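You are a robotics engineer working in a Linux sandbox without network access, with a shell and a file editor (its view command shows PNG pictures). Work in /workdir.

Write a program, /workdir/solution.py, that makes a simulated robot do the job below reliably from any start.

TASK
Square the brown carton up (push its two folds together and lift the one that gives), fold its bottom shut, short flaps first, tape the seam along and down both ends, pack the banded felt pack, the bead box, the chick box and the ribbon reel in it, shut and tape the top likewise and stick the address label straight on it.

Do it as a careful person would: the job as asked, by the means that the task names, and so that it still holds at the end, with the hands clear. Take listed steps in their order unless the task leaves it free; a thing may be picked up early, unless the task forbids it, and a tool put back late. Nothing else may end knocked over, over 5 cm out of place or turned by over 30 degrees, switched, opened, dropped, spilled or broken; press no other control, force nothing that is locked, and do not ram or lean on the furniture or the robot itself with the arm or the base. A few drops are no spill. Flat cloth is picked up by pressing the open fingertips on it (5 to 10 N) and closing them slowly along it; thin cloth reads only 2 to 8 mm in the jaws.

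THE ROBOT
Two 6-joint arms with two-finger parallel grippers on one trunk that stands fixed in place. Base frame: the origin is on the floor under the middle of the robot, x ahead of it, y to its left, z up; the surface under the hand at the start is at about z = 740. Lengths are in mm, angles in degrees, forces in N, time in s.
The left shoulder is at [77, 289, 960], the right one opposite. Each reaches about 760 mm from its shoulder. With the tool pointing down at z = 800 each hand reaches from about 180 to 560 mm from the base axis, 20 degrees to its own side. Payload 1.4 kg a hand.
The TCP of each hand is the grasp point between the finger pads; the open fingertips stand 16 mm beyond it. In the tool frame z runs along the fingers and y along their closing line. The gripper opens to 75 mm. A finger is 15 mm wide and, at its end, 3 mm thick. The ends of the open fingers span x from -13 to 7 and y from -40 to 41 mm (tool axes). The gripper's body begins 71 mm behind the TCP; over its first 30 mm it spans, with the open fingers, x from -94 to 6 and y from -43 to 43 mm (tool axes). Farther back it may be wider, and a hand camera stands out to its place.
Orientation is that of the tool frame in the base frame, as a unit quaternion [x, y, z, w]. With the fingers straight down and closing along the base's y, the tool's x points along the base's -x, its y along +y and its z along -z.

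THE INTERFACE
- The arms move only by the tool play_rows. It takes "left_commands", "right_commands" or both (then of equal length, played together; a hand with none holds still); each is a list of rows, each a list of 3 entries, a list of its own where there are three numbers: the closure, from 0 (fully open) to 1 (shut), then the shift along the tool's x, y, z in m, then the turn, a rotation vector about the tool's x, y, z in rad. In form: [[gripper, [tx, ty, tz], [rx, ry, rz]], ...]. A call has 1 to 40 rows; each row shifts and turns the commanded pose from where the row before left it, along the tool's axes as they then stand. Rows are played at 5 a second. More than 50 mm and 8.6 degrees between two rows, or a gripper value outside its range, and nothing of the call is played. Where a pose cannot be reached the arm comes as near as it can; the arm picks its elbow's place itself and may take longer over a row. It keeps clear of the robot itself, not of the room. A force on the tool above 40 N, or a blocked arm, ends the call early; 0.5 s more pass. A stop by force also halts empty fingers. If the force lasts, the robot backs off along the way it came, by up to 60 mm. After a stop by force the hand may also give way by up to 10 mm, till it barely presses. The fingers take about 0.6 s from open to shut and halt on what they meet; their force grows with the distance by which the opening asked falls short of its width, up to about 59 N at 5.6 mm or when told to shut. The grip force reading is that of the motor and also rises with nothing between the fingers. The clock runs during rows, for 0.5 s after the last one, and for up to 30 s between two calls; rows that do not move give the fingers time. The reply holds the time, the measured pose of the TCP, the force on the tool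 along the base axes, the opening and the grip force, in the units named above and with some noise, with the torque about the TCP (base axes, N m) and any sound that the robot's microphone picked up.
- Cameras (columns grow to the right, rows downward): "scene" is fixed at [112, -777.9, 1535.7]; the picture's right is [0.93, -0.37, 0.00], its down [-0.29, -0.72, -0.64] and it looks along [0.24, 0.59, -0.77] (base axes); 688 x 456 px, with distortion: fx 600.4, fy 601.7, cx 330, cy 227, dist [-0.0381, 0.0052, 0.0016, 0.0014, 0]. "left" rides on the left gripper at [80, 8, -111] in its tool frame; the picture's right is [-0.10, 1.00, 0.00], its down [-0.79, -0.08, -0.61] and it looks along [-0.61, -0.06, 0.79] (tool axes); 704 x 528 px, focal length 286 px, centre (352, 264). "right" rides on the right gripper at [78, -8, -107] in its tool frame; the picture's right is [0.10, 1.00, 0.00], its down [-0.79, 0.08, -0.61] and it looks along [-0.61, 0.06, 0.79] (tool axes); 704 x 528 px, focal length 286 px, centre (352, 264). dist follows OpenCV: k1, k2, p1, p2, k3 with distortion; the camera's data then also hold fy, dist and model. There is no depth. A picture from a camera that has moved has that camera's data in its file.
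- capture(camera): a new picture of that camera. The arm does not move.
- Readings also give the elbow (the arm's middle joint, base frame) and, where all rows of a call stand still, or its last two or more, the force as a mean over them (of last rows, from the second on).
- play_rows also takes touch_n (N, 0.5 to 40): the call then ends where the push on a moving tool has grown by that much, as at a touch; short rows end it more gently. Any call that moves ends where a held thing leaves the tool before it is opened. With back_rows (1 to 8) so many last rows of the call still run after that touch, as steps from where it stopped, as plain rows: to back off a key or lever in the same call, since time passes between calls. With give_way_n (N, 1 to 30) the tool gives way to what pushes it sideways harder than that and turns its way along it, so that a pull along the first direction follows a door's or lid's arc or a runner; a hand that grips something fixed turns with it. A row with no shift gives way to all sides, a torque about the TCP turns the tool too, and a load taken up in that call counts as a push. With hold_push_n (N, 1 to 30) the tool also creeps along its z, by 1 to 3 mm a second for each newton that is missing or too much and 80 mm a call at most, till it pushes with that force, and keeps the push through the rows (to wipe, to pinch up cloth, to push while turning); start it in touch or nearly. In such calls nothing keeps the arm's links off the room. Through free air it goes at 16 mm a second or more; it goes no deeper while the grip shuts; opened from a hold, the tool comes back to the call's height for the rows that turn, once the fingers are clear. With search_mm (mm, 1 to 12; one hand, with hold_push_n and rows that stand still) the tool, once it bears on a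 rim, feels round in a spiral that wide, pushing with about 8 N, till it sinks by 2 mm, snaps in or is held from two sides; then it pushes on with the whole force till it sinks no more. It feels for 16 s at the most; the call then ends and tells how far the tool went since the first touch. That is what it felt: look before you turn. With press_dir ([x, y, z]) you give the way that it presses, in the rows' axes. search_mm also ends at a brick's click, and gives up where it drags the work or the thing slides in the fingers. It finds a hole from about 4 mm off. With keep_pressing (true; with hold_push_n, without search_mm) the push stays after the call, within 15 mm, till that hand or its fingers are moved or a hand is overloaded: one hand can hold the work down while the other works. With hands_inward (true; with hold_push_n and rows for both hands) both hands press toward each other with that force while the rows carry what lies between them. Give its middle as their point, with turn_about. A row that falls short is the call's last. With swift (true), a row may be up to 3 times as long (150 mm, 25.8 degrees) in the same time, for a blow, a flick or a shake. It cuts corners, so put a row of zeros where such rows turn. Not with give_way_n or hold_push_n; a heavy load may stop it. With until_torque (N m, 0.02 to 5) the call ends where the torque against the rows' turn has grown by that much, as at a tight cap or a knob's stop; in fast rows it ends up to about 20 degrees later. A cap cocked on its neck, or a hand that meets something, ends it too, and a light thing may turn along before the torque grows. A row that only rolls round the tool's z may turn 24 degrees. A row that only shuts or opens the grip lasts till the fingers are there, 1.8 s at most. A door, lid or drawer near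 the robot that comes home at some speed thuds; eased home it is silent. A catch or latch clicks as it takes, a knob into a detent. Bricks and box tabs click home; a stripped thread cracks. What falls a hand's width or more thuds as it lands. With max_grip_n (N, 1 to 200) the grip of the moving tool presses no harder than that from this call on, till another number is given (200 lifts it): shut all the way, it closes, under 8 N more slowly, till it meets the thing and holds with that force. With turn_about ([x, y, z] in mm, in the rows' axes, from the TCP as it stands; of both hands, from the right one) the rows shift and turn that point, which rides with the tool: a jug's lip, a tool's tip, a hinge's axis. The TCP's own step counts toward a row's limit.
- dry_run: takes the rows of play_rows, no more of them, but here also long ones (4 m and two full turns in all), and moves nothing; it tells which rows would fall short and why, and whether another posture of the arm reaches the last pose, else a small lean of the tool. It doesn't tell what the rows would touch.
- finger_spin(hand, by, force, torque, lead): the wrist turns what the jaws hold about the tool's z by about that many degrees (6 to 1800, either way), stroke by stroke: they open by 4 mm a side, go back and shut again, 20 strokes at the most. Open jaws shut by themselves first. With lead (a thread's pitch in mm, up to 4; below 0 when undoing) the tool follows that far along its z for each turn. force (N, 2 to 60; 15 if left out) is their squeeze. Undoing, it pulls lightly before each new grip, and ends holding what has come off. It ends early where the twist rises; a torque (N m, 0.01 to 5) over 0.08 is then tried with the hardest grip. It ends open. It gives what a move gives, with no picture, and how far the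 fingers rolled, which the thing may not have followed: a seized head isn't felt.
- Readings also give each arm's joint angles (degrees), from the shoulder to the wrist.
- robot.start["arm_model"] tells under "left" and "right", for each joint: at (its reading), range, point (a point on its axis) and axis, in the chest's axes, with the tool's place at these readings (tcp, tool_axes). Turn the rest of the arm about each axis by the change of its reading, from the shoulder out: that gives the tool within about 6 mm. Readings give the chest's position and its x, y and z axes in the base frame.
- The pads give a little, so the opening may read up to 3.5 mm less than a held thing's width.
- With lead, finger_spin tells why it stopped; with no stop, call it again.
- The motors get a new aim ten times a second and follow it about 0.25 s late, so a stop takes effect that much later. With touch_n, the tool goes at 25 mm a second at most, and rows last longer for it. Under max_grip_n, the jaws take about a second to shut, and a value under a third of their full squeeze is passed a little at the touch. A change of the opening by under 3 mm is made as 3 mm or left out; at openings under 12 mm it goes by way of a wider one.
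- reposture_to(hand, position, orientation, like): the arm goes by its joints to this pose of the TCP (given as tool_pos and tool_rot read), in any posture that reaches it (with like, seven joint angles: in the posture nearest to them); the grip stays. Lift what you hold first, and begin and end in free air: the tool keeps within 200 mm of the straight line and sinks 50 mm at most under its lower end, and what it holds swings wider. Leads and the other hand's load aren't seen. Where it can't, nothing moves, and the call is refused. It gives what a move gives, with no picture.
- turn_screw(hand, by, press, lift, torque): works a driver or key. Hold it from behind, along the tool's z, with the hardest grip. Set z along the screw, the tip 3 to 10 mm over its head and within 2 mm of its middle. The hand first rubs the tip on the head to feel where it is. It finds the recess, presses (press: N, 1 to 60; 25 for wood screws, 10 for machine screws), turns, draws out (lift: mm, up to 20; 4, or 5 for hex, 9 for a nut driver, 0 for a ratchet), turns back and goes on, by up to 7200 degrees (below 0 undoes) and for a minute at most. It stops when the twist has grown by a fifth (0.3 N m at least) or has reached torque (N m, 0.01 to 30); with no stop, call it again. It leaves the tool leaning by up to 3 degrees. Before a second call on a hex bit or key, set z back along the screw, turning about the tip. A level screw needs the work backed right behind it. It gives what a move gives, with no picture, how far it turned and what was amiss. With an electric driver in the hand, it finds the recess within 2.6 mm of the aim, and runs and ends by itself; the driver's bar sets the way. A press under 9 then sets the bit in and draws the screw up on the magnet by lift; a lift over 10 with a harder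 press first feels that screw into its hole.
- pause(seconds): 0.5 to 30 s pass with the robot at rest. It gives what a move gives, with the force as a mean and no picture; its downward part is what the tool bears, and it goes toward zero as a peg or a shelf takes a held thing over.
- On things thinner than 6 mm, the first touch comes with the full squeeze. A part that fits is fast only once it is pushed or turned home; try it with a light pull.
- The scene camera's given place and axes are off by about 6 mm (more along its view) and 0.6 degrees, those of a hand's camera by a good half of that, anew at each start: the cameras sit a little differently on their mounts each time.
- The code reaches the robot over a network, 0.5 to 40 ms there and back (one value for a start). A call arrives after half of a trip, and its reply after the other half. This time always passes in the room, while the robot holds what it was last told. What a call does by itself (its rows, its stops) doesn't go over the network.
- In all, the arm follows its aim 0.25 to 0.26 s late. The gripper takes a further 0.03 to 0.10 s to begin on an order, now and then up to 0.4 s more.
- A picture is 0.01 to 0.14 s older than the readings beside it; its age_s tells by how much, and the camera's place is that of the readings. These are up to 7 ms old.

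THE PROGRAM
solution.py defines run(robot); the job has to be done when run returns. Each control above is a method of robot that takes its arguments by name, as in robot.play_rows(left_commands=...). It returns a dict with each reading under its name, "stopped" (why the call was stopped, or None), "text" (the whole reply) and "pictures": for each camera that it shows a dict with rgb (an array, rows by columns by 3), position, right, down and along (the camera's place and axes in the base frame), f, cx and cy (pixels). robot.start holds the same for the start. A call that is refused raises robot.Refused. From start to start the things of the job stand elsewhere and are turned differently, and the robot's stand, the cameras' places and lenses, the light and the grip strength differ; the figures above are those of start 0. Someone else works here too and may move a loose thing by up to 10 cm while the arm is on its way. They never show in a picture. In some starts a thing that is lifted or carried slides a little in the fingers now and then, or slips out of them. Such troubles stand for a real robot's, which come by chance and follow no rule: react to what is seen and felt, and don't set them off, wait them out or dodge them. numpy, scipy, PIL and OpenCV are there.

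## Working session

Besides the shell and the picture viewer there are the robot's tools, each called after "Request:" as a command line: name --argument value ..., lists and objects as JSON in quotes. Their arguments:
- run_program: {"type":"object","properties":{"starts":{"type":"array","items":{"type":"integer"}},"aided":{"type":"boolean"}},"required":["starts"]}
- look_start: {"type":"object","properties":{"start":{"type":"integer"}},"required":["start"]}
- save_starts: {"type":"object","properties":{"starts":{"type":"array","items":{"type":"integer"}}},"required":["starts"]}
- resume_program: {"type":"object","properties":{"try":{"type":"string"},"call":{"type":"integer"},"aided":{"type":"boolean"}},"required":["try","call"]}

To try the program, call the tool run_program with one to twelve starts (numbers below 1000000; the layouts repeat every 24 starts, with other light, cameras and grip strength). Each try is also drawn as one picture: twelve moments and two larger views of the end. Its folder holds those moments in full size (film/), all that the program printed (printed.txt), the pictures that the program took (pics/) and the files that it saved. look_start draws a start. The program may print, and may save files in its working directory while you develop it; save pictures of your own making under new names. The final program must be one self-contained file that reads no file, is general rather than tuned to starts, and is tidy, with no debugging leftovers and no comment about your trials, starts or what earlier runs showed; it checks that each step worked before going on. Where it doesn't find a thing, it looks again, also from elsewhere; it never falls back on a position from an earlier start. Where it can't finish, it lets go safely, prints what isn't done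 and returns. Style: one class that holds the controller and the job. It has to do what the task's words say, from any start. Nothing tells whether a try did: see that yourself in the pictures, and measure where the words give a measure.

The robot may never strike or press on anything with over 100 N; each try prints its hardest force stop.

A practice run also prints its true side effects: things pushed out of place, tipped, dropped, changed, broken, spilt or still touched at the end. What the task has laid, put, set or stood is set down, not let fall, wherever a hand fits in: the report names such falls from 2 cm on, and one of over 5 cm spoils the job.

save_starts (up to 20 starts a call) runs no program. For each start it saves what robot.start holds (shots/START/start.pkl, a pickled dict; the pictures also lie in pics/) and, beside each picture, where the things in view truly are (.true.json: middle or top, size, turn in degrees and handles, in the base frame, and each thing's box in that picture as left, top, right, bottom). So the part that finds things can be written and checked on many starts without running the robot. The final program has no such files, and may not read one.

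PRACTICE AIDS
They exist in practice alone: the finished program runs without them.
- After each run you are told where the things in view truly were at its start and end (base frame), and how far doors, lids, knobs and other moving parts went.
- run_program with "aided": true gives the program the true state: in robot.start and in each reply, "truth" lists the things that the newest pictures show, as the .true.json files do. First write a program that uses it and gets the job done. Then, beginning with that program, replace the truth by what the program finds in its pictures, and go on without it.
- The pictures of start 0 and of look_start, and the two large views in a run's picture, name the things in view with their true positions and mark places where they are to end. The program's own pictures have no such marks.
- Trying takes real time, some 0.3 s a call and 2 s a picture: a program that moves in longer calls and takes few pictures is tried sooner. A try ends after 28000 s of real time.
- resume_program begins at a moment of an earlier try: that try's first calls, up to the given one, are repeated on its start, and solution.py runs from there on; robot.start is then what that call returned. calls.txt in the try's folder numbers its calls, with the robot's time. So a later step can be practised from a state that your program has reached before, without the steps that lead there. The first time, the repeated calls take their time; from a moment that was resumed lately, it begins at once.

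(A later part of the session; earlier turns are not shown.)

```bash
cd /workdir; R=$(./last.sh); echo $R; cat $R/log.txt; python3 tile.py a 4 0.6 $R/l0.png $R/r0.png $R/l1.png $R/r1.png
```

```text
/workdir/runs/026_start1
state 41.4_341.5_-369.1 30.9_341.8_-368.8.pk
   BOX [432 -106 819] x [0.02 -1.00 -0.00] z [1.00 0.02 -0.00] lw:85 rw:85
  46.4  L p[429 57 820] e[0.2 1.1 1.4] 0.5° F[0 0 1] w59.9 R p[433 -262 831] e[0.7 -0.2 2.2] 0.3° F[1 -0 1] w0.0 
  47.9  L p[429 30 821] e[-0.3 0.0 2.3] 0.3° F[-1 1 -0] w59.9 R p[431 -238 826] e[-0.6 -1.6 -2.9] 0.5° F[0 -0 -0] w0.0 
       F0 tips in box [-117.5 24.8 -15.8] [-117.6 -29.0 14.9] [119.1 2.6 -0.8] lw:85 rw:85 [431.7 -106.3 818.5] [0.02 -1.00 -0.00] [1.00 0.02 -0.00]
  48.8  L p[429 23 822] e[1.2 0.7 1.7] 0.6° F[1 1 1] w59.9 R p[431 -232 827] e[0.4 -3.3 -2.9] 0.6° F[2 -1 0] w0.0 
       F1 tips in box [-111.2 23.5 -16.1] [-111.2 -30.5 14.4] [112.2 1.1 -1.0] lw:85 rw:85 [431.9 -106.9 818.5] [0.02 -1.00 -0.00] [1.00 0.02 0.00]
  49.5  L p[429 23 822] e[2.8 3.9 -0.3] 1.4° F[-1 2 1] w59.9 R p[431 -231 827] e[1.3 -6.9 -4.4] 1.3° F[1 -2 1] w0.0 
       F2 tips in box [-110.6 23.5 -16.3] [-110.8 -30.5 14.2] [112.0 1.0 -1.1] lw:85 rw:85 [431.9 -106.9 818.5] [0.02 -1.00 -0.00] [1.00 0.02 0.00]
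  50.5  L p[429 22 822] e[6.3 10.6 -3.8] 2.9° F[-1 3 0] w59.9 R p[431 -231 828] e[3.0 -13.7 -7.2] 3.0° F[-0 -4 -0] w0.0 
       F4 tips in box [-109.9 22.9 -16.6] [-109.9 -31.1 13.8] [111.4 0.8 -1.6] lw:85 rw:85 [431.9 -106.6 818.5] [0.02 -1.00 -0.00] [1.00 0.02 0.00]
  51.2  L p[429 23 822] e[6.3 10.9 -7.7] 2.9° F[1 2 -1] w59.9 R p[430 -231 829] e[2.0 -13.6 -10.2] 2.9° F[-1 -3 -1] w0.0 
       up4 tips in box [-109.9 22.8 -16.3] [-109.7 -31.1 14.3] [111.7 0.9 -1.2] lw:85 rw:85 [431.0 -106.1 819.0] [0.01 -1.00 0.00] [1.00 0.01 0.00]
  52.0  L p[427 22 823] e[4.4 10.0 -10.8] 3.3° F[1 2 -2] w59.9 R p[429 -231 832] e[1.6 -13.6 -10.4] 2.9° F[0 -2 -1] w0.0 
       up8 tips in box [-109.8 22.1 -16.3] [-107.7 -31.5 14.9] [111.9 0.9 -1.2] lw:86 rw:86 [429.6 -106.0 821.0] [0.02 -1.00 0.02] [1.00 0.02 -0.00]
  52.8  L p[425 22 825] e[2.8 10.2 -12.8] 3.4° F[0 2 -2] w59.9 R p[430 -230 838] e[1.9 -13.0 -9.1] 2.9° F[-1 -3 -1] w0.0 
       up12 tips in box [-110.2 22.4 -16.0] [-106.9 -31.4 14.6] [111.8 0.6 -1.7] lw:86 rw:86 [429.1 -105.5 824.5] [0.04 -1.00 0.03] [1.00 0.03 -0.02]
  53.6  L p[425 22 829] e[2.0 10.6 -13.3] 3.4° F[1 2 -1] w59.9 R p[431 -229 843] e[3.2 -12.6 -7.7] 2.9° F[2 -2 -0] w0.0 
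       up16 tips in box [-109.9 22.4 -16.1] [-106.0 -31.7 14.0] [112.5 0.1 -1.4] lw:86 rw:86 [429.4 -104.5 828.6] [0.04 -1.00 0.04] [1.00 0.04 -0.03]
  54.3  L p[425 22 832] e[2.0 10.6 -13.6] 3.5° F[-1 1 -2] w59.9 R p[430 -229 847] e[2.0 -12.1 -8.0] 2.9° F[0 -2 -2] w0.0 
       up20 tips in box [-109.8 22.7 -15.5] [-106.0 -32.7 12.2] [112.0 0.2 -1.6] lw:86 rw:86 [429.0 -104.5 832.1] [0.04 -1.00 0.04] [1.00 0.03 -0.08]
  55.2  L p[424 22 841] e[2.0 10.7 -14.9] 3.6° F[1 3 -2] w59.9 R p[430 -229 855] e[1.8 -11.6 -9.7] 2.9° F[1 -2 -1] w0.0 
       up30 tips in box [-109.7 22.6 -15.5] [-105.9 -33.8 9.8] [111.7 0.0 -1.6] lw:86 rw:86 [429.4 -104.3 840.0] [0.03 -1.00 0.04] [0.99 0.03 -0.12]
```

View /workdir/v/a.png

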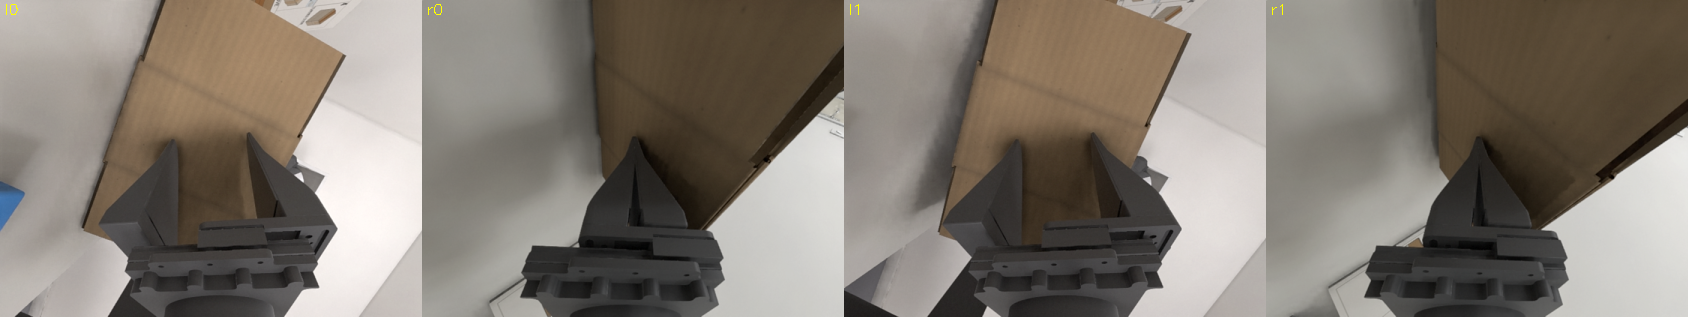

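```bash
cd /workdir; cat > solution.py <<'E'
import sys; sys.path.insert(0,'/workdir')
from lib import *
from exp import *
def run(robot):
    g=Rig(robot,CAL1)
    c,B=show(g)
    B=level(B); d=B[:,0]; n=np.cross(Z,d)
    RR=frame(-Z-d*np.tan(np.radians(40))+n*np.tan(np.radians(10)),-n); sr=-np.sign(RR[:,1]@d)
    PT={'left':A(-10,0,16),'right':A(0,3*sr,16)}
    def way(h,f,back=0,up=0,a=0):
        x=rot(d,-30-a)@B@Z; gam=np.radians(30-a/9); RL=frame(d*np.cos(gam)+x*np.sin(gam),x)
        N,w,R=(d,60,RL) if h=='left' else (-d,0,RR)
        return loaded(h,at(c-(112+back)*N+up*Z,R,PT[h],g=1-w/75),f*N+Z*.45*(up>0),PT[h])
    def rep(tag):
        cb,Bb=box_pose(g); print('      ',tag,'tips in box',*[f0(Bb.T@(tip(g,h,PT[h]+A(0,s,0))-cb)) for h,s in(('left',-31),('left',31),('right',0))],g.carton().split('|')[0].strip(),f0(cb),f2(Bb[:,0]),f2(Bb[:,2]))
    g.verbose=False; F=8
    jgo(g,**{h:[way(h,0,30,90),way(h,0,30)] for h in PT})
    g.move(**{h:[way(h,0,4),way(h,2),way(h,F)] for h in PT},mm=6,deg=2); rep('F')
    for up in(20,40,60,85):
        g.move(**{h:[way(h,F,0,up)] for h in PT},mm=6,deg=2); rep('up%d'%up)
    for a in range(10,91,10):
        g.move(**{h:[way(h,F,0,85,a)] for h in PT},mm=6,deg=3); rep('a%d'%a)
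    for up in(65,52,46):
        g.move(**{h:[way(h,F,0,up,90)] for h in PT},mm=6,deg=2); rep('up%d'%up)
    g.move(**{h:[way(h,0,3,46,90),way(h,0,30,46,90)] for h in PT},mm=6,deg=2); rep('off')
    show(g,'B')
E
```

```text
(no output)
```

Request:
resume_program --try "023_start1" --call 16 --aided true

```text
start 1: the program ran to its end; ended at 73 s after 21 calls; force stops 0; side effects: post carton back is still touched; post carton back top is still touched; picture: runs/027_start1/film.png
truly, at the start (base frame, mm): brown carton middle [433.0, -105.0, 742.0], turned -90.0 degrees; banded felt pack middle [288.0, 242.0, 753.0], turned 80.0 degrees; brown carton inside top [391.0, -105.0, 818.0], turned -90.0 degrees; bead box middle [372.0, 131.0, 754.0], turned 160.0 degrees; chick box middle [629.0, 25.0, 757.0], turned 136.0 degrees; ribbon reel middle [415.0, 279.0, 752.0], turned 103.0 degrees; address label middle [588.0, 155.0, 815.0], turned -90.0 degrees; brown carton left bottom flap middle [351.0, -70.0, 748.0], turned to 0.0 degrees (shut 90.0, open 0.0); brown carton front bottom flap middle [347.0, -105.0, 742.0], turned to 0.0 degrees (shut 90.0, open 0.0); brown carton left wall middle [433.0, -70.0, 748.0], turned to 2.0 degrees (shut 90.0, open 0.0); brown carton back bottom flap middle [347.0, -255.0, 751.0], turned to 0.0 degrees (shut 90.0, open 0.0); brown carton back wall middle [433.0, -255.0, 751.0], turned to 178.0 degrees (shut 90.0, open 0.0); brown carton right bottom flap middle [351.0, -290.0, 744.0], turned to -0.0 degrees (shut 90.0, open 0.0); brown carton left top flap middle [515.0, -70.0, 748.0], turned to 0.0 degrees (shut 90.0, open 0.0); brown carton front top flap middle [519.0, -105.0, 742.0],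 turned to 0.0 degrees (shut 90.0, open 0.0); brown carton right wall middle [433.0, -290.0, 744.0], turned to 2.0 degrees (shut 90.0, open 0.0)
truly, at the end (base frame, mm): brown carton middle [403.0, 26.0, 742.0], turned -75.0 degrees; banded felt pack middle [288.0, 242.0, 753.0], turned 80.0 degrees; brown carton inside top [362.0, 15.0, 818.0], turned -75.0 degrees; bead box middle [356.0, 161.0, 754.0], turned -179.0 degrees; chick box middle [629.0, 25.0, 757.0], turned 136.0 degrees; ribbon reel middle [415.0, 279.0, 752.0], turned 103.0 degrees; address label middle [588.0, 155.0, 815.0], turned -90.0 degrees; brown carton left wall middle [387.0, 82.0, 797.0], turned to 44.3 degrees (shut 90.0, open 0.0); brown carton left top flap middle [467.0, 104.0, 797.0], turned to 0.0 degrees (shut 90.0, open 0.0); brown carton back wall middle [431.0, -77.0, 850.0], turned to 135.7 degrees (shut 90.0, open 0.0); brown carton back top flap middle [514.0, -54.0, 850.0], turned to 0.0 degrees (shut 90.0, open 0.0); brown carton left bottom flap middle [308.0, 60.0, 797.0], turned to 0.0 degrees (shut 90.0, open 0.0); brown carton right bottom flap middle [367.0, -155.0, 795.0], turned to -0.0 degrees (shut 90.0, open 0.0); brown carton front top flap middle [486.0, 49.0, 742.0], turned to 0.7 degrees (shut 90.0, open 0.0); brown carton right wall middle [446.0, -133.0, 795.0], turned to 44.3 degrees (shut 90.0, open 0.0); brown carton back bottom flap middle [348.0, -100.0, 850.0], turned to 0.0 degrees (shut 90.0, open 0.0)
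truly, parts that move: brown carton left bottom flap turns from 90 (shut) to 0 (open) degrees: 0 at the start, 0 to 0 on the way, 0 at the end; brown carton front bottom flap turns from 90 (shut) to 0 (open) degrees: 0 at the start, 0 to 0.4 on the way, 0.4 at the end; brown carton left wall turns from 90 (shut) to 0 (open) degrees: 2 at the start, 2 to 89.3 on the way, 44.3 at the end; brown carton back bottom flap turns from 90 (shut) to 0 (open) degrees: 0 at the start, 0 to 0 on the way, 0 at the end; brown carton back wall turns from 90 (shut) to 0 (open) degrees: 178 at the start, 90.7 to 178 on the way, 135.7 at the end; brown carton right bottom flap turns from 90 (shut) to 0 (open) degrees: -0 at the start, -0 to -0 on the way, -0 at the end; brown carton left top flap turns from 90 (shut) to 0 (open) degrees: 0 at the start, 0 to 0 on the way, 0 at the end; brown carton front top flap turns from 90 (shut) to 0 (open) degrees: 0 at the start, 0 to 0.8 on the way, 0.7 at the end
```

```bash
cd /workdir; R=$(./last.sh); echo $R; cat $R/log.txt
```

```text
/workdir/runs/027_start1
state 41.4_341.5_-369.1 30.9_341.8_-368.8.pk
   BOX [432 -106 819] x [0.02 -1.00 -0.00] z [1.00 0.02 -0.00] lw:85 rw:85
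       F tips in box [-108 24 -19] [-107 -31 12] [111 0 -1] lw:89 rw:89 [432 -105 819] [0.02 -1.00 0.00] [1.00 0.02 0.00]
       up20 tips in box [-108 22 -18] [-106 -32 13] [111 0 -3] lw:87 rw:87 [433 -104 833] [0.03 -1.00 0.02] [1.00 0.03 -0.02]
       up40 tips in box [-108 23 -17] [-106 -31 13] [111 -0 -2] lw:87 rw:87 [431 -104 852] [0.02 -1.00 0.03] [1.00 0.02 -0.02]
       up60 tips in box [-108 22 -17] [-106 -32 13] [111 -1 -3] lw:87 rw:87 [431 -104 872] [0.03 -1.00 0.03] [1.00 0.03 -0.02]
       up85 tips in box [-109 22 -16] [-106 -32 14] [111 0 -2] lw:87 rw:87 [430 -104 899] [0.04 -1.00 0.03] [1.00 0.04 -0.01]
       a10 tips in box [-86 -29 -20] [-65 -81 6] [110 2 -5] lw:53 rw:53 [421 -98 875] [0.14 -0.94 0.30] [0.96 0.06 -0.26]
       a20 tips in box [-58 -66 -10] [-31 -100 34] [116 -4 -6] ftf:1 lw:53 rw:53 [416 -94 861] [0.17 -0.90 0.41] [0.98 0.19 0.00]
       a30 tips in box [-48 -77 -11] [-24 -106 39] [122 -16 -6] ftf:1 lw:64 rw:64 [415 -88 856] [0.18 -0.92 0.35] [0.98 0.19 0.00]
       a40 tips in box [-60 -96 -14] [-48 -121 41] [120 -98 -4] ftf:1 lw:77 rw:77 [412 -75 817] [0.17 -0.99 0.00] [0.99 0.17 0.00]
       a50 tips in box [-62 -99 -13] [-48 -114 46] [119 -98 -4] ftf:1 lw:77 rw:77 [412 -75 817] [0.17 -0.99 0.00] [0.99 0.17 0.00]
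       a60 tips in box [-62 -105 -11] [-48 -108 49] [119 -98 -4] ftf:1 lw:77 rw:77 [412 -75 817] [0.17 -0.99 0.00] [0.99 0.17 0.00]
       a70 tips in box [-63 -108 -12] [-48 -101 48] [119 -98 -4] ftf:1 lw:77 rw:77 [412 -75 817] [0.17 -0.99 0.00] [0.99 0.17 0.00]
       a80 tips in box [-62 -110 -10] [-48 -92 48] [119 -98 -4] ftf:1 lw:77 rw:77 [412 -75 817] [0.17 -0.99 0.00] [0.99 0.17 0.00]
       a90 tips in box [-63 -115 -7] [-50 -87 46] [119 -98 -4] ftf:1 lw:77 rw:77 [412 -75 817] [0.17 -0.99 0.00] [0.99 0.17 0.00]
       up65 tips in box [-64 -113 -7] [-49 -85 47] [112 -85 -5] ftf:1 lw:75 rw:75 [412 -78 816] [0.17 -0.99 -0.00] [0.99 0.17 0.00]
       up52 tips in box [-65 -110 -7] [-47 -84 47] [107 -80 -4] ftf:1 lw:74 rw:74 [413 -80 815] [0.17 -0.99 0.00] [0.99 0.17 0.00]
       up46 tips in box [-65 -108 -7] [-47 -83 47] [104 -79 -3] ftf:1 lw:72 rw:72 [413 -81 815] [0.17 -0.99 0.00] [0.99 0.17 -0.00]
       off tips in box [-59 -96 -1] [-44 -65 51] [216 -72 -41] ftf:1 lw:44 rw:44 [417 -25 796] [0.27 -0.96 0.00] [0.96 0.27 0.00]
   BOX [417 -25 796] x [0.27 -0.96 0.00] z [0.96 0.27 0.00] ftf:1 lw:44 rw:44
```

```bash
cd /workdir; python3 - <<'E'
from lib import *
raw=pickle.load(open('runs/027_start1/raw.pk','rb'))
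CAL.update(CAL1)
for h,qc,q,F,M,st in raw[8:20]:
    p,R=fk(h,q); print(h[0],f1(qc),f1(q-qc),f1(p+R@A(-10,0,16)),f1(F),f2(M),st)
E
python3 tile.py a 3 0.9 runs/027_start1/film/0[5-9]*.png runs/027_start1/film/10*.png
```

```text
l [31.6 26.9 141.9 -64.9 51.7 -72.3] [-1.8 1.0 1.0 2.3 4.8 -0.2] [426.1 3.0 873.9] [0.1 6.8 -1.4] [0.07 -0.02 -0.01] 
r [-3.3 36.4 86.3 59.9 42.5 -1.5] [-2.1 0.6 0.2 -1.6 5.8 -1.5] [442.4 -217.7 874.8] [2.2 -8.5 -1.0] [-0.10 0.00 0.06] 
l [31.6 20.7 141.6 -58.3 51.7 -72.3] [-1.9 0.7 1.3 1.9 4.7 -0.3] [425.2 3.3 900.4] [0.8 6.3 -1.6] [0.06 -0.02 0.00] 
r [-3.3 34.8 83.0 64.8 42.5 -1.5] [-2.1 0.8 -0.3 -0.7 5.9 -1.7] [441.8 -217.7 900.5] [-0.5 -7.2 -1.5] [-0.12 0.01 0.06] 
l [30.0 17.7 137.4 -45.7 47.8 -67.3] [-0.8 0.6 1.1 1.9 2.1 -0.2] [415.4 -9.1 905.3] [-0.3 1.1 -1.7] [-0.01 -0.04 -0.03] 
r [-3.3 34.8 83.0 64.8 42.5 -1.5] [-1.2 0.7 -0.3 -0.7 3.4 -1.3] [440.5 -205.5 906.6] [0.7 -2.3 -1.9] [0.01 -0.02 0.00] 
l [28.4 16.7 132.2 -34.1 43.6 -62.6] [0.0 0.2 0.5 0.5 0.7 -0.1] [413.8 -19.0 919.0] [-0.1 0.3 -0.1] [0.04 -0.03 0.01] 
r [-3.3 34.8 83.0 64.8 42.5 -1.5] [-0.9 0.5 -0.3 -0.5 2.1 -1.0] [439.6 -200.4 910.6] [1.6 -1.5 -0.6] [-0.09 -0.05 0.02] 
l [26.8 17.4 126.4 -23.4 39.3 -58.2] [0.2 -0.6 0.4 -0.5 0.2 -0.4] [416.6 -21.1 929.5] [-1.7 0.2 0.5] [0.02 0.05 0.01] 
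r [-3.3 34.8 83.0 64.8 42.5 -1.5] [-0.8 0.5 -0.3 -0.4 1.7 -1.0] [439.2 -198.7 911.8] [0.5 -1.2 -0.9] [-0.06 -0.06 -0.04] 
l [25.3 19.4 120.1 -13.4 35.1 -54.0] [0.3 -0.7 0.8 -0.5 0.5 0.0] [416.0 -19.5 925.4] [-2.1 -0.2 0.2] [0.02 -0.01 0.02] 
r [-3.3 34.8 83.0 64.8 42.5 -1.5] [-0.7 0.4 -0.2 -0.3 0.9 -0.7] [438.2 -196.1 913.7] [0.1 -0.1 0.0] [-0.04 -0.02 0.01] 
```

View /workdir/v/a.png

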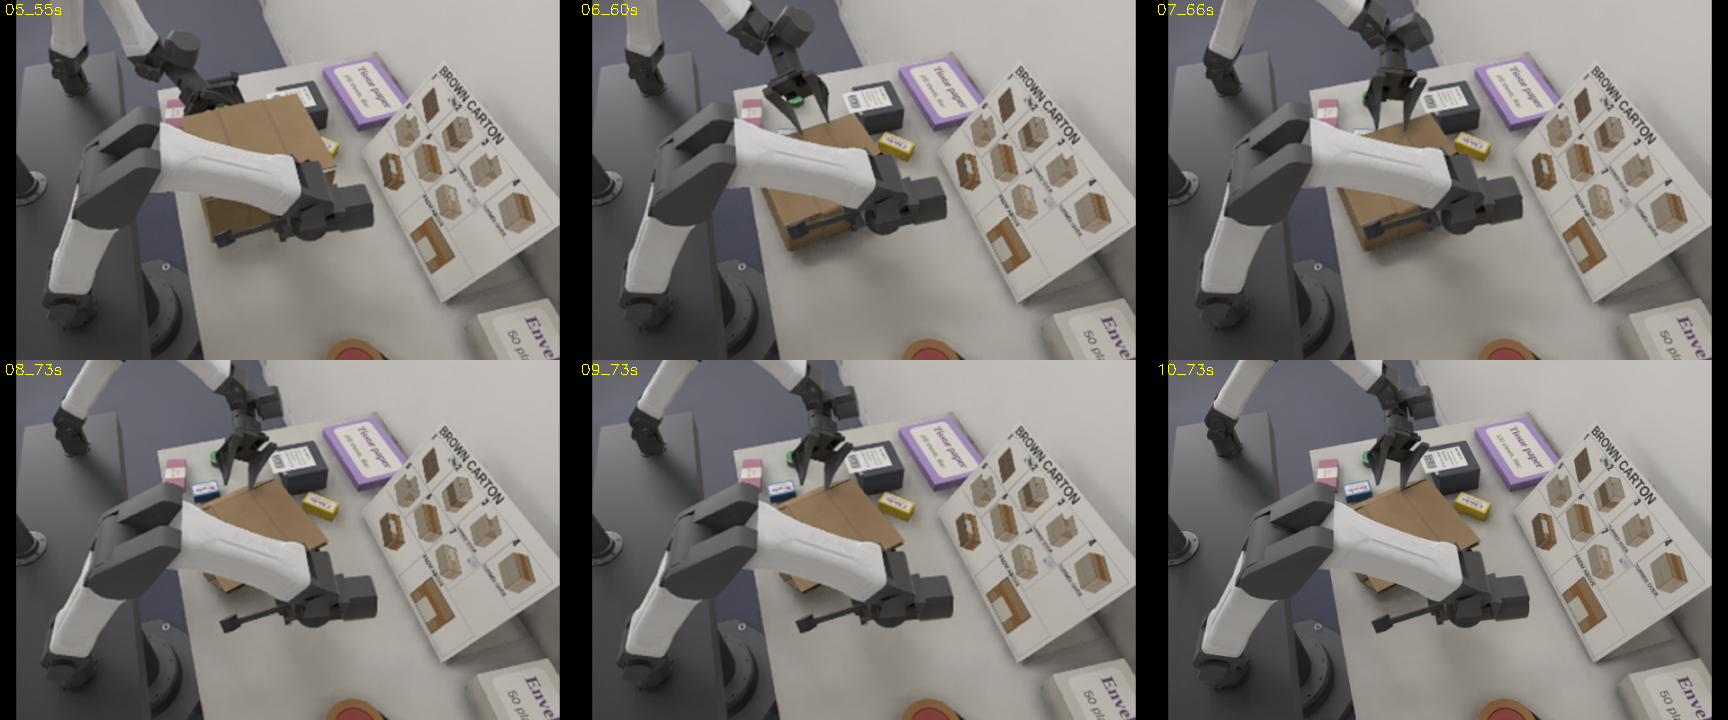

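```bash
cd /workdir; cat >> lib.py <<'E'
def push(g,h,pt=TIP):
    "force that the tool point exerts, from the joints' deflection"
    q=g.q(h); J=jacobian(h,q,pt); W=np.diag(1/A(.3,.3,.3,.05,.05,.05))
    return np.linalg.lstsq(W@J[:3].T,W@(KP*np.radians(ik(h,*g.cmd[h])[0]-q)),rcond=None)[0]
E
cat > solution.py <<'E'
import sys; sys.path.insert(0,'/workdir')
from lib import *
from exp import *
def run(robot):
    g=Rig(robot,CAL1); g.verbose=False
    P=A(400,-250,752); RR=down(0,0,0)
    jgo(g,right=[at(P+Z*40,RR,g=1)]); g.go('right',at(P,RR),loaded('right',at(P,RR),-20*Z),mm=8,deg=2)
    Q=A(400,-30,747)
    for name,R,w in(('flat',down(-45),0),('pitch30',down(-45,30),0),('pitch45',down(-45,45),0),('pitch-15',down(-45,-15),0),('roll-40',down(-45,10,-40),0),('open pitch30',down(-45,30),60)):
        C=np.array([(x,y,16.) for x in(-9,7) for y in(-3-w/2,3+w/2)]); pt=C[np.argmin((C@R.T)[:,2])]*A(1,w==0,1)
        jgo(g,left=[at(Q+Z*30,R,pt,g=1-w/75)]); g.go('left',at(Q,R,pt),loaded('left',at(Q,R,pt),-8*Z,pt),mm=8,deg=2)
        out=[]
        for s in(0,45,-45):
            g.go('left',loaded('left',at(Q+X*s,R,pt),-8*Z,pt),mm=6); F=push(g,'left',pt); out+=[f1(F),f1(tip(g,'left',pt))]
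        print(name,*out,g.carton())
        g.go('left',at(Q+Z*30,R,pt),mm=15)
E
python3 fake.py 1 2>&1 | grep -E "!!|Error|reach"
```

```text
TypeError: unsupported operand type(s) for +: 'NoneType' and 'float'
```

Request:
run_program --starts '[1]' --aided true

```text
start 1: the program crashed; ended at 10 s after 5 calls; force stops 0; side effects: post carton back is still touched; post carton left is still touched; picture: runs/028_start1/film.png
truly, at the start (base frame, mm): brown carton middle [433.0, -105.0, 742.0], turned -90.0 degrees; banded felt pack middle [288.0, 242.0, 753.0], turned 80.0 degrees; brown carton inside top [391.0, -105.0, 818.0], turned -90.0 degrees; bead box middle [372.0, 131.0, 754.0], turned 160.0 degrees; chick box middle [629.0, 25.0, 757.0], turned 136.0 degrees; ribbon reel middle [415.0, 279.0, 752.0], turned 103.0 degrees; address label middle [588.0, 155.0, 815.0], turned -90.0 degrees; brown carton left bottom flap middle [351.0, -70.0, 748.0], turned to 0.0 degrees (shut 90.0, open 0.0); brown carton front bottom flap middle [347.0, -105.0, 742.0], turned to 0.0 degrees (shut 90.0, open 0.0); brown carton left wall middle [433.0, -70.0, 748.0], turned to 2.0 degrees (shut 90.0, open 0.0); brown carton back bottom flap middle [347.0, -255.0, 751.0], turned to 0.0 degrees (shut 90.0, open 0.0); brown carton back wall middle [433.0, -255.0, 751.0], turned to 178.0 degrees (shut 90.0, open 0.0); brown carton right bottom flap middle [351.0, -290.0, 744.0], turned to -0.0 degrees (shut 90.0, open 0.0); brown carton left top flap middle [515.0, -70.0, 748.0], turned to 0.0 degrees (shut 90.0, open 0.0); brown carton front top flap middle [519.0, -105.0, 742.0], turned to 0.0 degrees (shut 90.0, open 0.0); brown carton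 right wall middle [433.0, -290.0, 744.0], turned to 2.0 degrees (shut 90.0, open 0.0)
truly, at the end (base frame, mm): brown carton middle [433.0, -105.0, 742.0], turned -90.0 degrees; banded felt pack middle [288.0, 242.0, 753.0], turned 80.0 degrees; brown carton inside top [391.0, -105.0, 818.0], turned -90.0 degrees; bead box middle [372.0, 131.0, 754.0], turned 160.0 degrees; chick box middle [629.0, 25.0, 757.0], turned 136.0 degrees; ribbon reel middle [415.0, 279.0, 752.0], turned 103.0 degrees; address label middle [588.0, 155.0, 815.0], turned -90.0 degrees; brown carton back wall middle [433.0, -255.0, 751.0], turned to 178.0 degrees (shut 90.0, open 0.0); brown carton back bottom flap middle [347.0, -255.0, 751.0], turned to 0.0 degrees (shut 90.0, open 0.0); brown carton right wall middle [433.0, -290.0, 744.0], turned to 2.0 degrees (shut 90.0, open 0.0); brown carton left wall middle [433.0, -70.0, 748.0], turned to 2.0 degrees (shut 90.0, open 0.0); brown carton right bottom flap middle [350.0, -290.0, 744.0], turned to 0.1 degrees (shut 90.0, open 0.0); brown carton left bottom flap middle [351.0, -70.0, 748.0], turned to 0.0 degrees (shut 90.0, open 0.0); brown carton front bottom flap middle [347.0, -105.0, 742.0], turned to 0.2 degrees (shut 90.0, open 0.0); brown carton back top flap middle [519.0, -255.0, 751.0], turned to 0.0 degrees (shut 90.0, open 0.0); brown carton left top flap middle [516.0, -70.0, 748.0], turned to 0.0 degrees (shut 90.0, open 0.0)
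truly, parts that move: brown carton left bottom flap turns from 90 (shut) to 0 (open) degrees: 0 at the start, 0 to 0 on the way, 0 at the end; brown carton front bottom flap turns from 90 (shut) to 0 (open) degrees: 0 at the start, 0 to 0.2 on the way, 0.2 at the end; brown carton left wall turns from 90 (shut) to 0 (open) degrees: 2 at the start, 2 to 2 on the way, 2 at the end; brown carton back bottom flap turns from 90 (shut) to 0 (open) degrees: 0 at the start, 0 to 0 on the way, 0 at the end; brown carton back wall turns from 90 (shut) to 0 (open) degrees: 178 at the start, 178 to 178 on the way, 178 at the end; brown carton right bottom flap turns from 90 (shut) to 0 (open) degrees: -0 at the start, -0 to 0.1 on the way, 0.1 at the end; brown carton left top flap turns from 90 (shut) to 0 (open) degrees: 0 at the start, 0 to 0 on the way, 0 at the end; brown carton front top flap turns from 90 (shut) to 0 (open) degrees: 0 at the start, 0 to 0 on the way, 0 at the end
Traceback (most recent call last):
  File "solution.py", line 14, in run
    g.go('left',loaded('left',at(Q+X*s,R,pt),-8*Z,pt),mm=6); F=push(g,'left',pt); out+=[f1(F),f1(tip(g,'left',pt))]
                ~~~~~~^^^^^^^^^^^^^^^^^^^^^^^^^^^^^^^
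  File "/workdir/lib.py", line 201, in loaded
    q,m=ik(h,w[0],w[1]); return fk(h,q+np.degrees(jacobian(h,q,pt).T@np.r_[F,M]/KP))+tuple(w[2:])
                                                  ~~~~~~~~^^^^^^^^
  File "/workdir/lib.py", line 195, in jacobian
    p,R=fk(h,q); J=np.zeros((6,6))
        ~~^^^^^
  File "/workdir/lib.py", line 64, in fk
    r=fk0(h,q+CAL[h][0],pts); b=CAL[h][1]
            ~^~~~~~~~~~
TypeError: unsupported operand type(s) for +: 'NoneType' and 'float'
```

```bash
cd /workdir; R=$(./last.sh); echo $R; cat $R/log.txt
```

```text
/workdir/runs/028_start1
```

```bash
cd /workdir; sed -i 's/Q=A(400,-30,747)/Q=A(360,-20,747)/; s/(0,45,-45)/(0,35,-35)/; s/pitch-15.,down(-45,-15)/pitch-12'"'"',down(-45,-12)/' solution.py; python3 fake.py 1 2>&1 | grep -E "!!|Error|reach"; cat > fk.sh <<'E'
#!/bin/bash
python3 fake.py ${1:-1} 2>&1 | grep -E "!!|Error|reach"
E
chmod +x fk.sh
```

```text
    if m<0: raise RuntimeError('unreachable %s %s %s'%(h,f0(w[0]),q1))
RuntimeError: unreachable left [358 -14 795] [45.93258761 76.0157331  26.93302943 89.43086615 90.26510042  0.45258276]
```

```bash
cd /workdir; sed -i 's/down(-45,-12)/down(-45,-7)/; s/Q=A(360,-20,747)/Q=A(350,-15,747)/' solution.py; ./fk.sh
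```

```text
(no output)
```

Request:
run_program --starts '[1]' --aided true

```text
start 1: the program ran to its end; ended at 73 s after 38 calls; force stops 0; side effects: post carton back is still touched; picture: runs/029_start1/film.png
truly, at the start (base frame, mm): brown carton middle [433.0, -105.0, 742.0], turned -90.0 degrees; banded felt pack middle [288.0, 242.0, 753.0], turned 80.0 degrees; brown carton inside top [391.0, -105.0, 818.0], turned -90.0 degrees; bead box middle [372.0, 131.0, 754.0], turned 160.0 degrees; chick box middle [629.0, 25.0, 757.0], turned 136.0 degrees; ribbon reel middle [415.0, 279.0, 752.0], turned 103.0 degrees; address label middle [588.0, 155.0, 815.0], turned -90.0 degrees; brown carton left bottom flap middle [351.0, -70.0, 748.0], turned to 0.0 degrees (shut 90.0, open 0.0); brown carton front bottom flap middle [347.0, -105.0, 742.0], turned to 0.0 degrees (shut 90.0, open 0.0); brown carton left wall middle [433.0, -70.0, 748.0], turned to 2.0 degrees (shut 90.0, open 0.0); brown carton back bottom flap middle [347.0, -255.0, 751.0], turned to 0.0 degrees (shut 90.0, open 0.0); brown carton back wall middle [433.0, -255.0, 751.0], turned to 178.0 degrees (shut 90.0, open 0.0); brown carton right bottom flap middle [351.0, -290.0, 744.0], turned to -0.0 degrees (shut 90.0, open 0.0); brown carton left top flap middle [515.0, -70.0, 748.0], turned to 0.0 degrees (shut 90.0, open 0.0); brown carton front top flap middle [519.0, -105.0, 742.0], turned to 0.0 degrees (shut 90.0, open 0.0); brown carton right wall middle [433.0, -290.0, 744.0], turned to 2.0 degrees (shut 90.0, open 0.0)
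truly, at the end (base frame, mm): brown carton middle [397.0, -96.0, 745.0], turned -73.0 degrees; banded felt pack middle [288.0, 242.0, 753.0], turned 80.0 degrees; brown carton inside top [357.0, -111.0, 822.0], turned -73.0 degrees; bead box middle [372.0, 131.0, 754.0], turned 160.0 degrees; chick box middle [629.0, 25.0, 757.0], turned 136.0 degrees; ribbon reel middle [415.0, 279.0, 752.0], turned 103.0 degrees; address label middle [588.0, 155.0, 815.0], turned -90.0 degrees; brown carton back wall middle [441.0, -239.0, 749.0], turned to 178.0 degrees (shut 90.0, open 0.0); brown carton back bottom flap middle [359.0, -265.0, 749.0], turned to 0.0 degrees (shut 90.0, open 0.0); brown carton right wall middle [452.0, -272.0, 742.0], turned to 2.0 degrees (shut 90.0, open 0.0); brown carton right bottom flap middle [373.0, -297.0, 742.0], turned to 0.2 degrees (shut 90.0, open 0.0); brown carton left wall middle [386.0, -62.0, 753.0], turned to 2.0 degrees (shut 90.0, open 0.0); brown carton left bottom flap middle [307.0, -87.0, 753.0], turned to 0.3 degrees (shut 90.0, open 0.0); brown carton back top flap middle [524.0, -213.0, 749.0], turned to 0.0 degrees (shut 90.0, open 0.0); brown carton front bottom flap middle [314.0, -121.0, 745.0], turned to 0.1 degrees (shut 90.0, open 0.0); brown carton left top flap middle [465.0, -38.0, 753.0], turned to 0.0 degrees (shut 90.0, open 0.0)
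truly, parts that move: brown carton left bottom flap turns from 90 (shut) to 0 (open) degrees: 0 at the start, 0 to 0.3 on the way, 0.3 at the end; brown carton front bottom flap turns from 90 (shut) to 0 (open) degrees: 0 at the start, 0 to 0.2 on the way, 0.1 at the end; brown carton left wall turns from 90 (shut) to 0 (open) degrees: 2 at the start, 2 to 2 on the way, 2 at the end; brown carton back bottom flap turns from 90 (shut) to 0 (open) degrees: 0 at the start, 0 to 0 on the way, 0 at the end; brown carton back wall turns from 90 (shut) to 0 (open) degrees: 178 at the start, 178 to 178 on the way, 178 at the end; brown carton right bottom flap turns from 90 (shut) to 0 (open) degrees: -0 at the start, -0 to 0.2 on the way, 0.2 at the end; brown carton left top flap turns from 90 (shut) to 0 (open) degrees: 0 at the start, 0 to 0 on the way, 0 at the end; brown carton front top flap turns from 90 (shut) to 0 (open) degrees: 0 at the start, 0 to 0 on the way, 0 at the end
```

```bash
cd /workdir; R=$(./last.sh); echo $R; cat $R/log.txt
```

```text
/workdir/runs/029_start1
flat [-0.2 0.3 -6.2] [350.4 -15.1 742.7] [2.8 0.3 -6.9] [358.7 -12.2 742.0] [-2.6 -0.2 -5.8] [336.1 -18.7 743.9]         lw:2 rw:2 | [427 -102 742] yaw -87.0 tilt 0
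pitch30 [-0.8 0.9 -5.2] [347.0 -14.3 742.1] [4.3 -0.4 -11.6] [350.0 -12.4 741.2] [-2.3 0.9 -3.3] [322.4 -11.3 742.4]         lw:2 rw:2 | [422 -101 742] yaw -85.0 tilt 0
pitch45 [-1.0 0.9 -5.3] [347.3 -12.3 741.8] [7.4 -5.2 -18.7] [355.4 -10.2 740.9] [-2.4 0.8 -3.0] [313.6 0.0 735.2]         lw:2 rw:2 | [419 -100 746] yaw -83.0 tilt 2
pitch-12 [-0.4 0.1 -6.5] [353.2 -16.3 742.6] [1.6 0.3 -6.2] [367.9 -13.7 742.1] [-2.5 -0.2 -6.6] [337.9 -20.3 743.5]         lw:2 rw:2 | [412 -98 742] yaw -80.0 tilt 0
roll-40 [0.1 0.2 -6.3] [353.2 -15.1 740.3] [1.8 0.5 -5.6] [371.1 -12.0 739.8] [-2.4 -0.1 -6.8] [340.9 -18.2 740.9]         lw:2 rw:2 | [406 -97 742] yaw -77.0 tilt 0
open pitch30 [-0.8 0.9 -5.4] [349.4 -15.1 743.1] [3.0 -0.6 -10.3] [361.0 -11.3 741.2] [-2.6 1.6 -2.7] [323.2 -14.7 743.4]         lw:2 rw:2 | [397 -95 742] yaw -73.0 tilt 0
```

```bash
cd /workdir; sed -n 16,26p runs/027_start1/calls.txt; cat > solution.py <<'E'
import sys; sys.path.insert(0,'/workdir')
from lib import *
from exp import *
def run(robot):
    g=Rig(robot,CAL1)
    c=A(431.7,-106.3,818.5); d=unit(A(.02,-1,0)); n=np.cross(Z,d)
    RR=frame(-Z-d*np.tan(np.radians(40))+n*np.tan(np.radians(10)),-n); sr=-np.sign(RR[:,1]@d)
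    PT={'left':A(-10,0,16),'right':A(0,3*sr,16)}
    def way(h,f,back=0,up=0,a=0):
        x=rot(d,-30-a)@n; gam=np.radians(30-a/9); RL=frame(d*np.cos(gam)+x*np.sin(gam),x)
        N,w,R=(d,60,RL) if h=='left' else (-d,0,RR)
        return loaded(h,at(c-(112+back)*N+up*Z,R,PT[h],g=1-w/75),f*N+Z*.45*(up>0),PT[h])
    def rep(tag):
        cb,Bb=box_pose(g); print('      ',tag,'tips in box',*[f1(Bb.T@(tip(g,h,PT[h]+A(0,s,0))-cb)) for h,s in(('left',-31),('left',31),('right',0))],g.carton().split('|')[0].strip(),f0(cb),f2(Bb[:,0]),f2(Bb[:,2]),f1(push(g,'left')),f1(push(g,'right')))
    g.verbose=False; F=8; rep('0')
    for a in (1,2,3,4,5,6,8,10,12):
        g.move(**{h:[way(h,F,0,85,a)] for h in PT},mm=6,deg=3); rep('a%d'%a)
E
```

```text
16 41.4 s capture
17 41.5 s capture
18 46.4 s play_rows
19 49.5 s play_rows
20 50.8 s play_rows
21 52.2 s play_rows
22 53.5 s play_rows
23 55.0 s play_rows
24 56.4 s play_rows
25 57.7 s play_rows
26 59.0 s play_rows
```

Request:
resume_program --try "027_start1" --call 23 --aided true

```text
start 1: the program ran to its end; ended at 61 s after 9 calls; force stops 0; side effects: post carton right is still touched; post carton left is still touched; picture: runs/030_start1/film.png
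truly, at the start (base frame, mm): brown carton middle [433.0, -105.0, 742.0], turned -90.0 degrees; banded felt pack middle [288.0, 242.0, 753.0], turned 80.0 degrees; brown carton inside top [391.0, -105.0, 818.0], turned -90.0 degrees; bead box middle [372.0, 131.0, 754.0], turned 160.0 degrees; chick box middle [629.0, 25.0, 757.0], turned 136.0 degrees; ribbon reel middle [415.0, 279.0, 752.0], turned 103.0 degrees; address label middle [588.0, 155.0, 815.0], turned -90.0 degrees; brown carton left bottom flap middle [351.0, -70.0, 748.0], turned to 0.0 degrees (shut 90.0, open 0.0); brown carton front bottom flap middle [347.0, -105.0, 742.0], turned to 0.0 degrees (shut 90.0, open 0.0); brown carton left wall middle [433.0, -70.0, 748.0], turned to 2.0 degrees (shut 90.0, open 0.0); brown carton back bottom flap middle [347.0, -255.0, 751.0], turned to 0.0 degrees (shut 90.0, open 0.0); brown carton back wall middle [433.0, -255.0, 751.0], turned to 178.0 degrees (shut 90.0, open 0.0); brown carton right bottom flap middle [351.0, -290.0, 744.0], turned to -0.0 degrees (shut 90.0, open 0.0); brown carton left top flap middle [515.0, -70.0, 748.0], turned to 0.0 degrees (shut 90.0, open 0.0); brown carton front top flap middle [519.0, -105.0, 742.0], turned to 0.0 degrees (shut 90.0, open 0.0); brown carton right wall middle [433.0, -290.0, 744.0], turned to 2.0 degrees (shut 90.0, open 0.0)
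truly, at the end (base frame, mm): brown carton middle [416.0, -77.0, 787.0], turned -82.0 degrees; banded felt pack middle [288.0, 242.0, 753.0], turned 80.0 degrees; brown carton inside top [371.0, -51.0, 858.0], turned -82.0 degrees; bead box middle [372.0, 131.0, 754.0], turned 160.0 degrees; chick box middle [629.0, 25.0, 757.0], turned 136.0 degrees; ribbon reel middle [415.0, 279.0, 752.0], turned 103.0 degrees; address label middle [588.0, 155.0, 815.0], turned -90.0 degrees; brown carton right wall middle [434.0, -195.0, 907.0], turned to 51.8 degrees (shut 90.0, open 0.0); brown carton right bottom flap middle [353.0, -206.0, 908.0], turned to -0.0 degrees (shut 90.0, open 0.0); brown carton right top flap middle [516.0, -183.0, 905.0], turned to -0.0 degrees (shut 90.0, open 0.0); brown carton left wall middle [404.0, 8.0, 817.0], turned to 51.8 degrees (shut 90.0, open 0.0); brown carton back wall middle [423.0, -110.0, 936.0], turned to 128.2 degrees (shut 90.0, open 0.0); brown carton left top flap middle [486.0, 19.0, 816.0], turned to 0.0 degrees (shut 90.0, open 0.0); brown carton back bottom flap middle [338.0, -122.0, 938.0], turned to 0.0 degrees (shut 90.0, open 0.0); brown carton left bottom flap middle [323.0, -4.0, 819.0], turned to 0.0 degrees (shut 90.0, open 0.0); brown carton back top flap middle [509.0, -98.0, 935.0], turned to 0.0 degrees (shut 90.0, open 0.0)
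truly, parts that move: brown carton left bottom flap turns from 90 (shut) to 0 (open) degrees: 0 at the start, 0 to 0 on the way, 0 at the end; brown carton front bottom flap turns from 90 (shut) to 0 (open) degrees: 0 at the start, 0 to 0.4 on the way, 0.4 at the end; brown carton left wall turns from 90 (shut) to 0 (open) degrees: 2 at the start, 2 to 89.3 on the way, 51.8 at the end; brown carton back bottom flap turns from 90 (shut) to 0 (open) degrees: 0 at the start, 0 to 0 on the way, 0 at the end; brown carton back wall turns from 90 (shut) to 0 (open) degrees: 178 at the start, 90.7 to 178 on the way, 128.2 at the end; brown carton right bottom flap turns from 90 (shut) to 0 (open) degrees: -0 at the start, -0 to -0 on the way, -0 at the end; brown carton left top flap turns from 90 (shut) to 0 (open) degrees: 0 at the start, 0 to 0 on the way, 0 at the end; brown carton front top flap turns from 90 (shut) to 0 (open) degrees: 0 at the start, 0 to 0.1 on the way, 0.1 at the end
```

```bash
cd /workdir; R=$(./last.sh); echo $R; cat $R/log.txt
```

```text
/workdir/runs/030_start1
state 55.0_431.5_-226.2 55.0_431.5_-226.1.pk
       0 tips in box [-108.5 22.2 -16.5] [-105.7 -31.8 13.9] [110.9 0.2 -2.4] lw:87 rw:87 [430 -104 899] [0.04 -1.00 0.03] [1.00 0.04 -0.01] [0.7 -7.5 0.1] [0.1 6.6 1.3]
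       a1 tips in box [-108.5 21.9 -16.4] [-105.2 -32.0 14.1] [111.3 0.2 -2.3] lw:86 rw:86 [430 -104 898] [0.04 -1.00 0.03] [1.00 0.04 -0.03] [1.1 -8.0 0.2] [-0.1 6.5 1.4]
       a2 tips in box [-108.5 22.3 -16.4] [-104.8 -31.6 14.0] [111.5 -0.2 -2.3] lw:86 rw:86 [429 -103 897] [0.05 -1.00 0.03] [1.00 0.04 -0.05] [1.0 -8.0 0.1] [-0.1 6.5 1.3]
       a3 tips in box [-109.0 22.0 -15.6] [-104.8 -31.9 14.7] [111.3 -0.3 -2.4] lw:85 rw:85 [429 -104 897] [0.05 -1.00 0.04] [1.00 0.05 -0.07] [0.9 -7.7 0.2] [-0.1 6.5 1.3]
       a4 tips in box [-109.0 22.1 -16.2] [-105.1 -31.9 14.0] [111.3 -0.2 -2.1] lw:85 rw:85 [428 -104 897] [0.05 -1.00 0.04] [0.99 0.05 -0.09] [1.2 -8.3 0.1] [-0.1 6.5 1.3]
       a5 tips in box [-108.9 22.3 -16.0] [-104.6 -31.6 14.4] [111.3 -0.4 -2.6] lw:85 rw:85 [429 -104 897] [0.05 -1.00 0.04] [0.99 0.05 -0.11] [0.4 -7.2 0.6] [-0.1 6.5 1.3]
       a6 tips in box [-104.1 -9.1 -19.3] [-90.1 -64.3 5.2] [111.0 -0.6 -3.0] lw:69 rw:69 [425 -104 881] [0.09 -0.98 0.19] [0.97 0.04 -0.23] [1.3 -6.3 0.7] [-0.2 5.9 1.0]
       a8 tips in box [-91.0 -24.2 -20.3] [-69.7 -77.7 2.6] [110.0 2.2 -4.8] lw:56 rw:56 [422 -101 877] [0.14 -0.95 0.29] [0.96 0.06 -0.28] [0.2 -3.0 1.4] [-0.3 4.6 0.5]
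       a10 tips in box [-72.6 -42.3 -19.7] [-48.4 -90.6 10.9] [111.6 1.2 -5.1] lw:50 rw:50 [419 -94 871] [0.14 -0.92 0.36] [0.98 0.09 -0.16] [0.3 -1.9 0.6] [-0.0 2.8 0.9]
       a12 tips in box [-60.6 -60.2 -15.6] [-34.7 -101.0 23.1] [115.5 -3.0 -5.2] lw:52 rw:52 [419 -93 862] [0.13 -0.90 0.41] [0.99 0.14 -0.01] [0.1 -1.3 0.3] [-0.1 2.5 0.6]
```

```bash
cd /workdir; cat > solution.py <<'E'
import sys; sys.path.insert(0,'/workdir')
from lib import *
from exp import *
def run(robot):
    g=Rig(robot,CAL1); g.verbose=False
    P=A(400,-200,748); RR=down(0,0,0)
    jgo(g,right=[at(P+Z*40,RR,g=0)]); g.go('right',at(P,RR),loaded('right',at(P,RR),-30*Z),mm=8,deg=2)
    Q=A(345,-35,745)
    for name,R,w in(('flat',down(-45),0),('pitch15',down(-45,15),0),('pitch30',down(-45,30),0),('pitch45',down(-45,45),0),('pitch-7',down(-45,-7),0),('roll-40',down(-45,10,-40),0),('roll-40 p0',down(-45,-3,-40),0)):
        C=np.array([(x,y,16.) for x in(-9,7) for y in(-3-w/2,3+w/2)]); pt=C[np.argmin((C@R.T)[:,2])]*A(1,w==0,1)
        jgo(g,left=[at(Q+Z*30,R,pt,g=1-w/75)]); g.go('left',at(Q,R,pt),loaded('left',at(Q,R,pt),-6*Z,pt),mm=8,deg=2)
        out=[]; D=unit(A(1,1,0))
        for s in(40,-40):
            g.go('left',loaded('left',at(Q+D*s,R,pt),-6*Z,pt),mm=6); F=push(g,'left',pt); out+=['mu %.2f'%(np.hypot(*F[:2])/-F[2]),f1(F),f0(tip(g,'left',pt)-Q)]
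        print(name,*out,g.carton())
        g.go('left',at(Q+Z*30,R,pt),mm=15)
E
./fk.sh
```

```text
(no output)
```

Request:
run_program --starts '[1]' --aided true

```text
start 1: the program ran to its end; ended at 73 s after 37 calls; force stops 0; side effects: post carton back is still touched; picture: runs/031_start1/film.png
truly, at the start (base frame, mm): brown carton middle [433.0, -105.0, 742.0], turned -90.0 degrees; banded felt pack middle [288.0, 242.0, 753.0], turned 80.0 degrees; brown carton inside top [391.0, -105.0, 818.0], turned -90.0 degrees; bead box middle [372.0, 131.0, 754.0], turned 160.0 degrees; chick box middle [629.0, 25.0, 757.0], turned 136.0 degrees; ribbon reel middle [415.0, 279.0, 752.0], turned 103.0 degrees; address label middle [588.0, 155.0, 815.0], turned -90.0 degrees; brown carton left bottom flap middle [351.0, -70.0, 748.0], turned to 0.0 degrees (shut 90.0, open 0.0); brown carton front bottom flap middle [347.0, -105.0, 742.0], turned to 0.0 degrees (shut 90.0, open 0.0); brown carton left wall middle [433.0, -70.0, 748.0], turned to 2.0 degrees (shut 90.0, open 0.0); brown carton back bottom flap middle [347.0, -255.0, 751.0], turned to 0.0 degrees (shut 90.0, open 0.0); brown carton back wall middle [433.0, -255.0, 751.0], turned to 178.0 degrees (shut 90.0, open 0.0); brown carton right bottom flap middle [351.0, -290.0, 744.0], turned to -0.0 degrees (shut 90.0, open 0.0); brown carton left top flap middle [515.0, -70.0, 748.0], turned to 0.0 degrees (shut 90.0, open 0.0); brown carton front top flap middle [519.0, -105.0, 742.0], turned to 0.0 degrees (shut 90.0, open 0.0); brown carton right wall middle [433.0, -290.0, 744.0], turned to 2.0 degrees (shut 90.0, open 0.0)
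truly, at the end (base frame, mm): brown carton middle [431.0, -105.0, 742.0], turned -89.0 degrees; banded felt pack middle [288.0, 242.0, 753.0], turned 80.0 degrees; brown carton inside top [389.0, -105.0, 818.0], turned -89.0 degrees; bead box middle [372.0, 131.0, 754.0], turned 160.0 degrees; chick box middle [629.0, 25.0, 757.0], turned 136.0 degrees; ribbon reel middle [415.0, 279.0, 752.0], turned 103.0 degrees; address label middle [588.0, 155.0, 815.0], turned -90.0 degrees; brown carton left bottom flap middle [348.0, -71.0, 748.0], turned to 0.1 degrees (shut 90.0, open 0.0); brown carton back wall middle [433.0, -254.0, 751.0], turned to 178.0 degrees (shut 90.0, open 0.0); brown carton back bottom flap middle [347.0, -256.0, 751.0], turned to 0.0 degrees (shut 90.0, open 0.0); brown carton front bottom flap middle [345.0, -106.0, 742.0], turned to 0.2 degrees (shut 90.0, open 0.0); brown carton right wall middle [434.0, -290.0, 744.0], turned to 2.0 degrees (shut 90.0, open 0.0); brown carton left wall middle [431.0, -69.0, 748.0], turned to 2.0 degrees (shut 90.0, open 0.0); brown carton right bottom flap middle [351.0, -291.0, 744.0], turned to 0.1 degrees (shut 90.0, open 0.0); brown carton back top flap middle [520.0, -253.0, 751.0], turned to 0.0 degrees (shut 90.0, open 0.0); brown carton right top flap middle [516.0, -288.0, 744.0], turned to -0.0 degrees (shut 90.0, open 0.0)
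truly, parts that move: brown carton left bottom flap turns from 90 (shut) to 0 (open) degrees: 0 at the start, 0 to 0.2 on the way, 0.1 at the end; brown carton front bottom flap turns from 90 (shut) to 0 (open) degrees: 0 at the start, 0 to 0.2 on the way, 0.2 at the end; brown carton left wall turns from 90 (shut) to 0 (open) degrees: 2 at the start, 2 to 2 on the way, 2 at the end; brown carton back bottom flap turns from 90 (shut) to 0 (open) degrees: 0 at the start, 0 to 0 on the way, 0 at the end; brown carton back wall turns from 90 (shut) to 0 (open) degrees: 178 at the start, 178 to 178 on the way, 178 at the end; brown carton right bottom flap turns from 90 (shut) to 0 (open) degrees: -0 at the start, -0 to 0.1 on the way, 0.1 at the end; brown carton left top flap turns from 90 (shut) to 0 (open) degrees: 0 at the start, 0 to 0 on the way, 0 at the end; brown carton front top flap turns from 90 (shut) to 0 (open) degrees: 0 at the start, 0 to 0 on the way, 0 at the end
```

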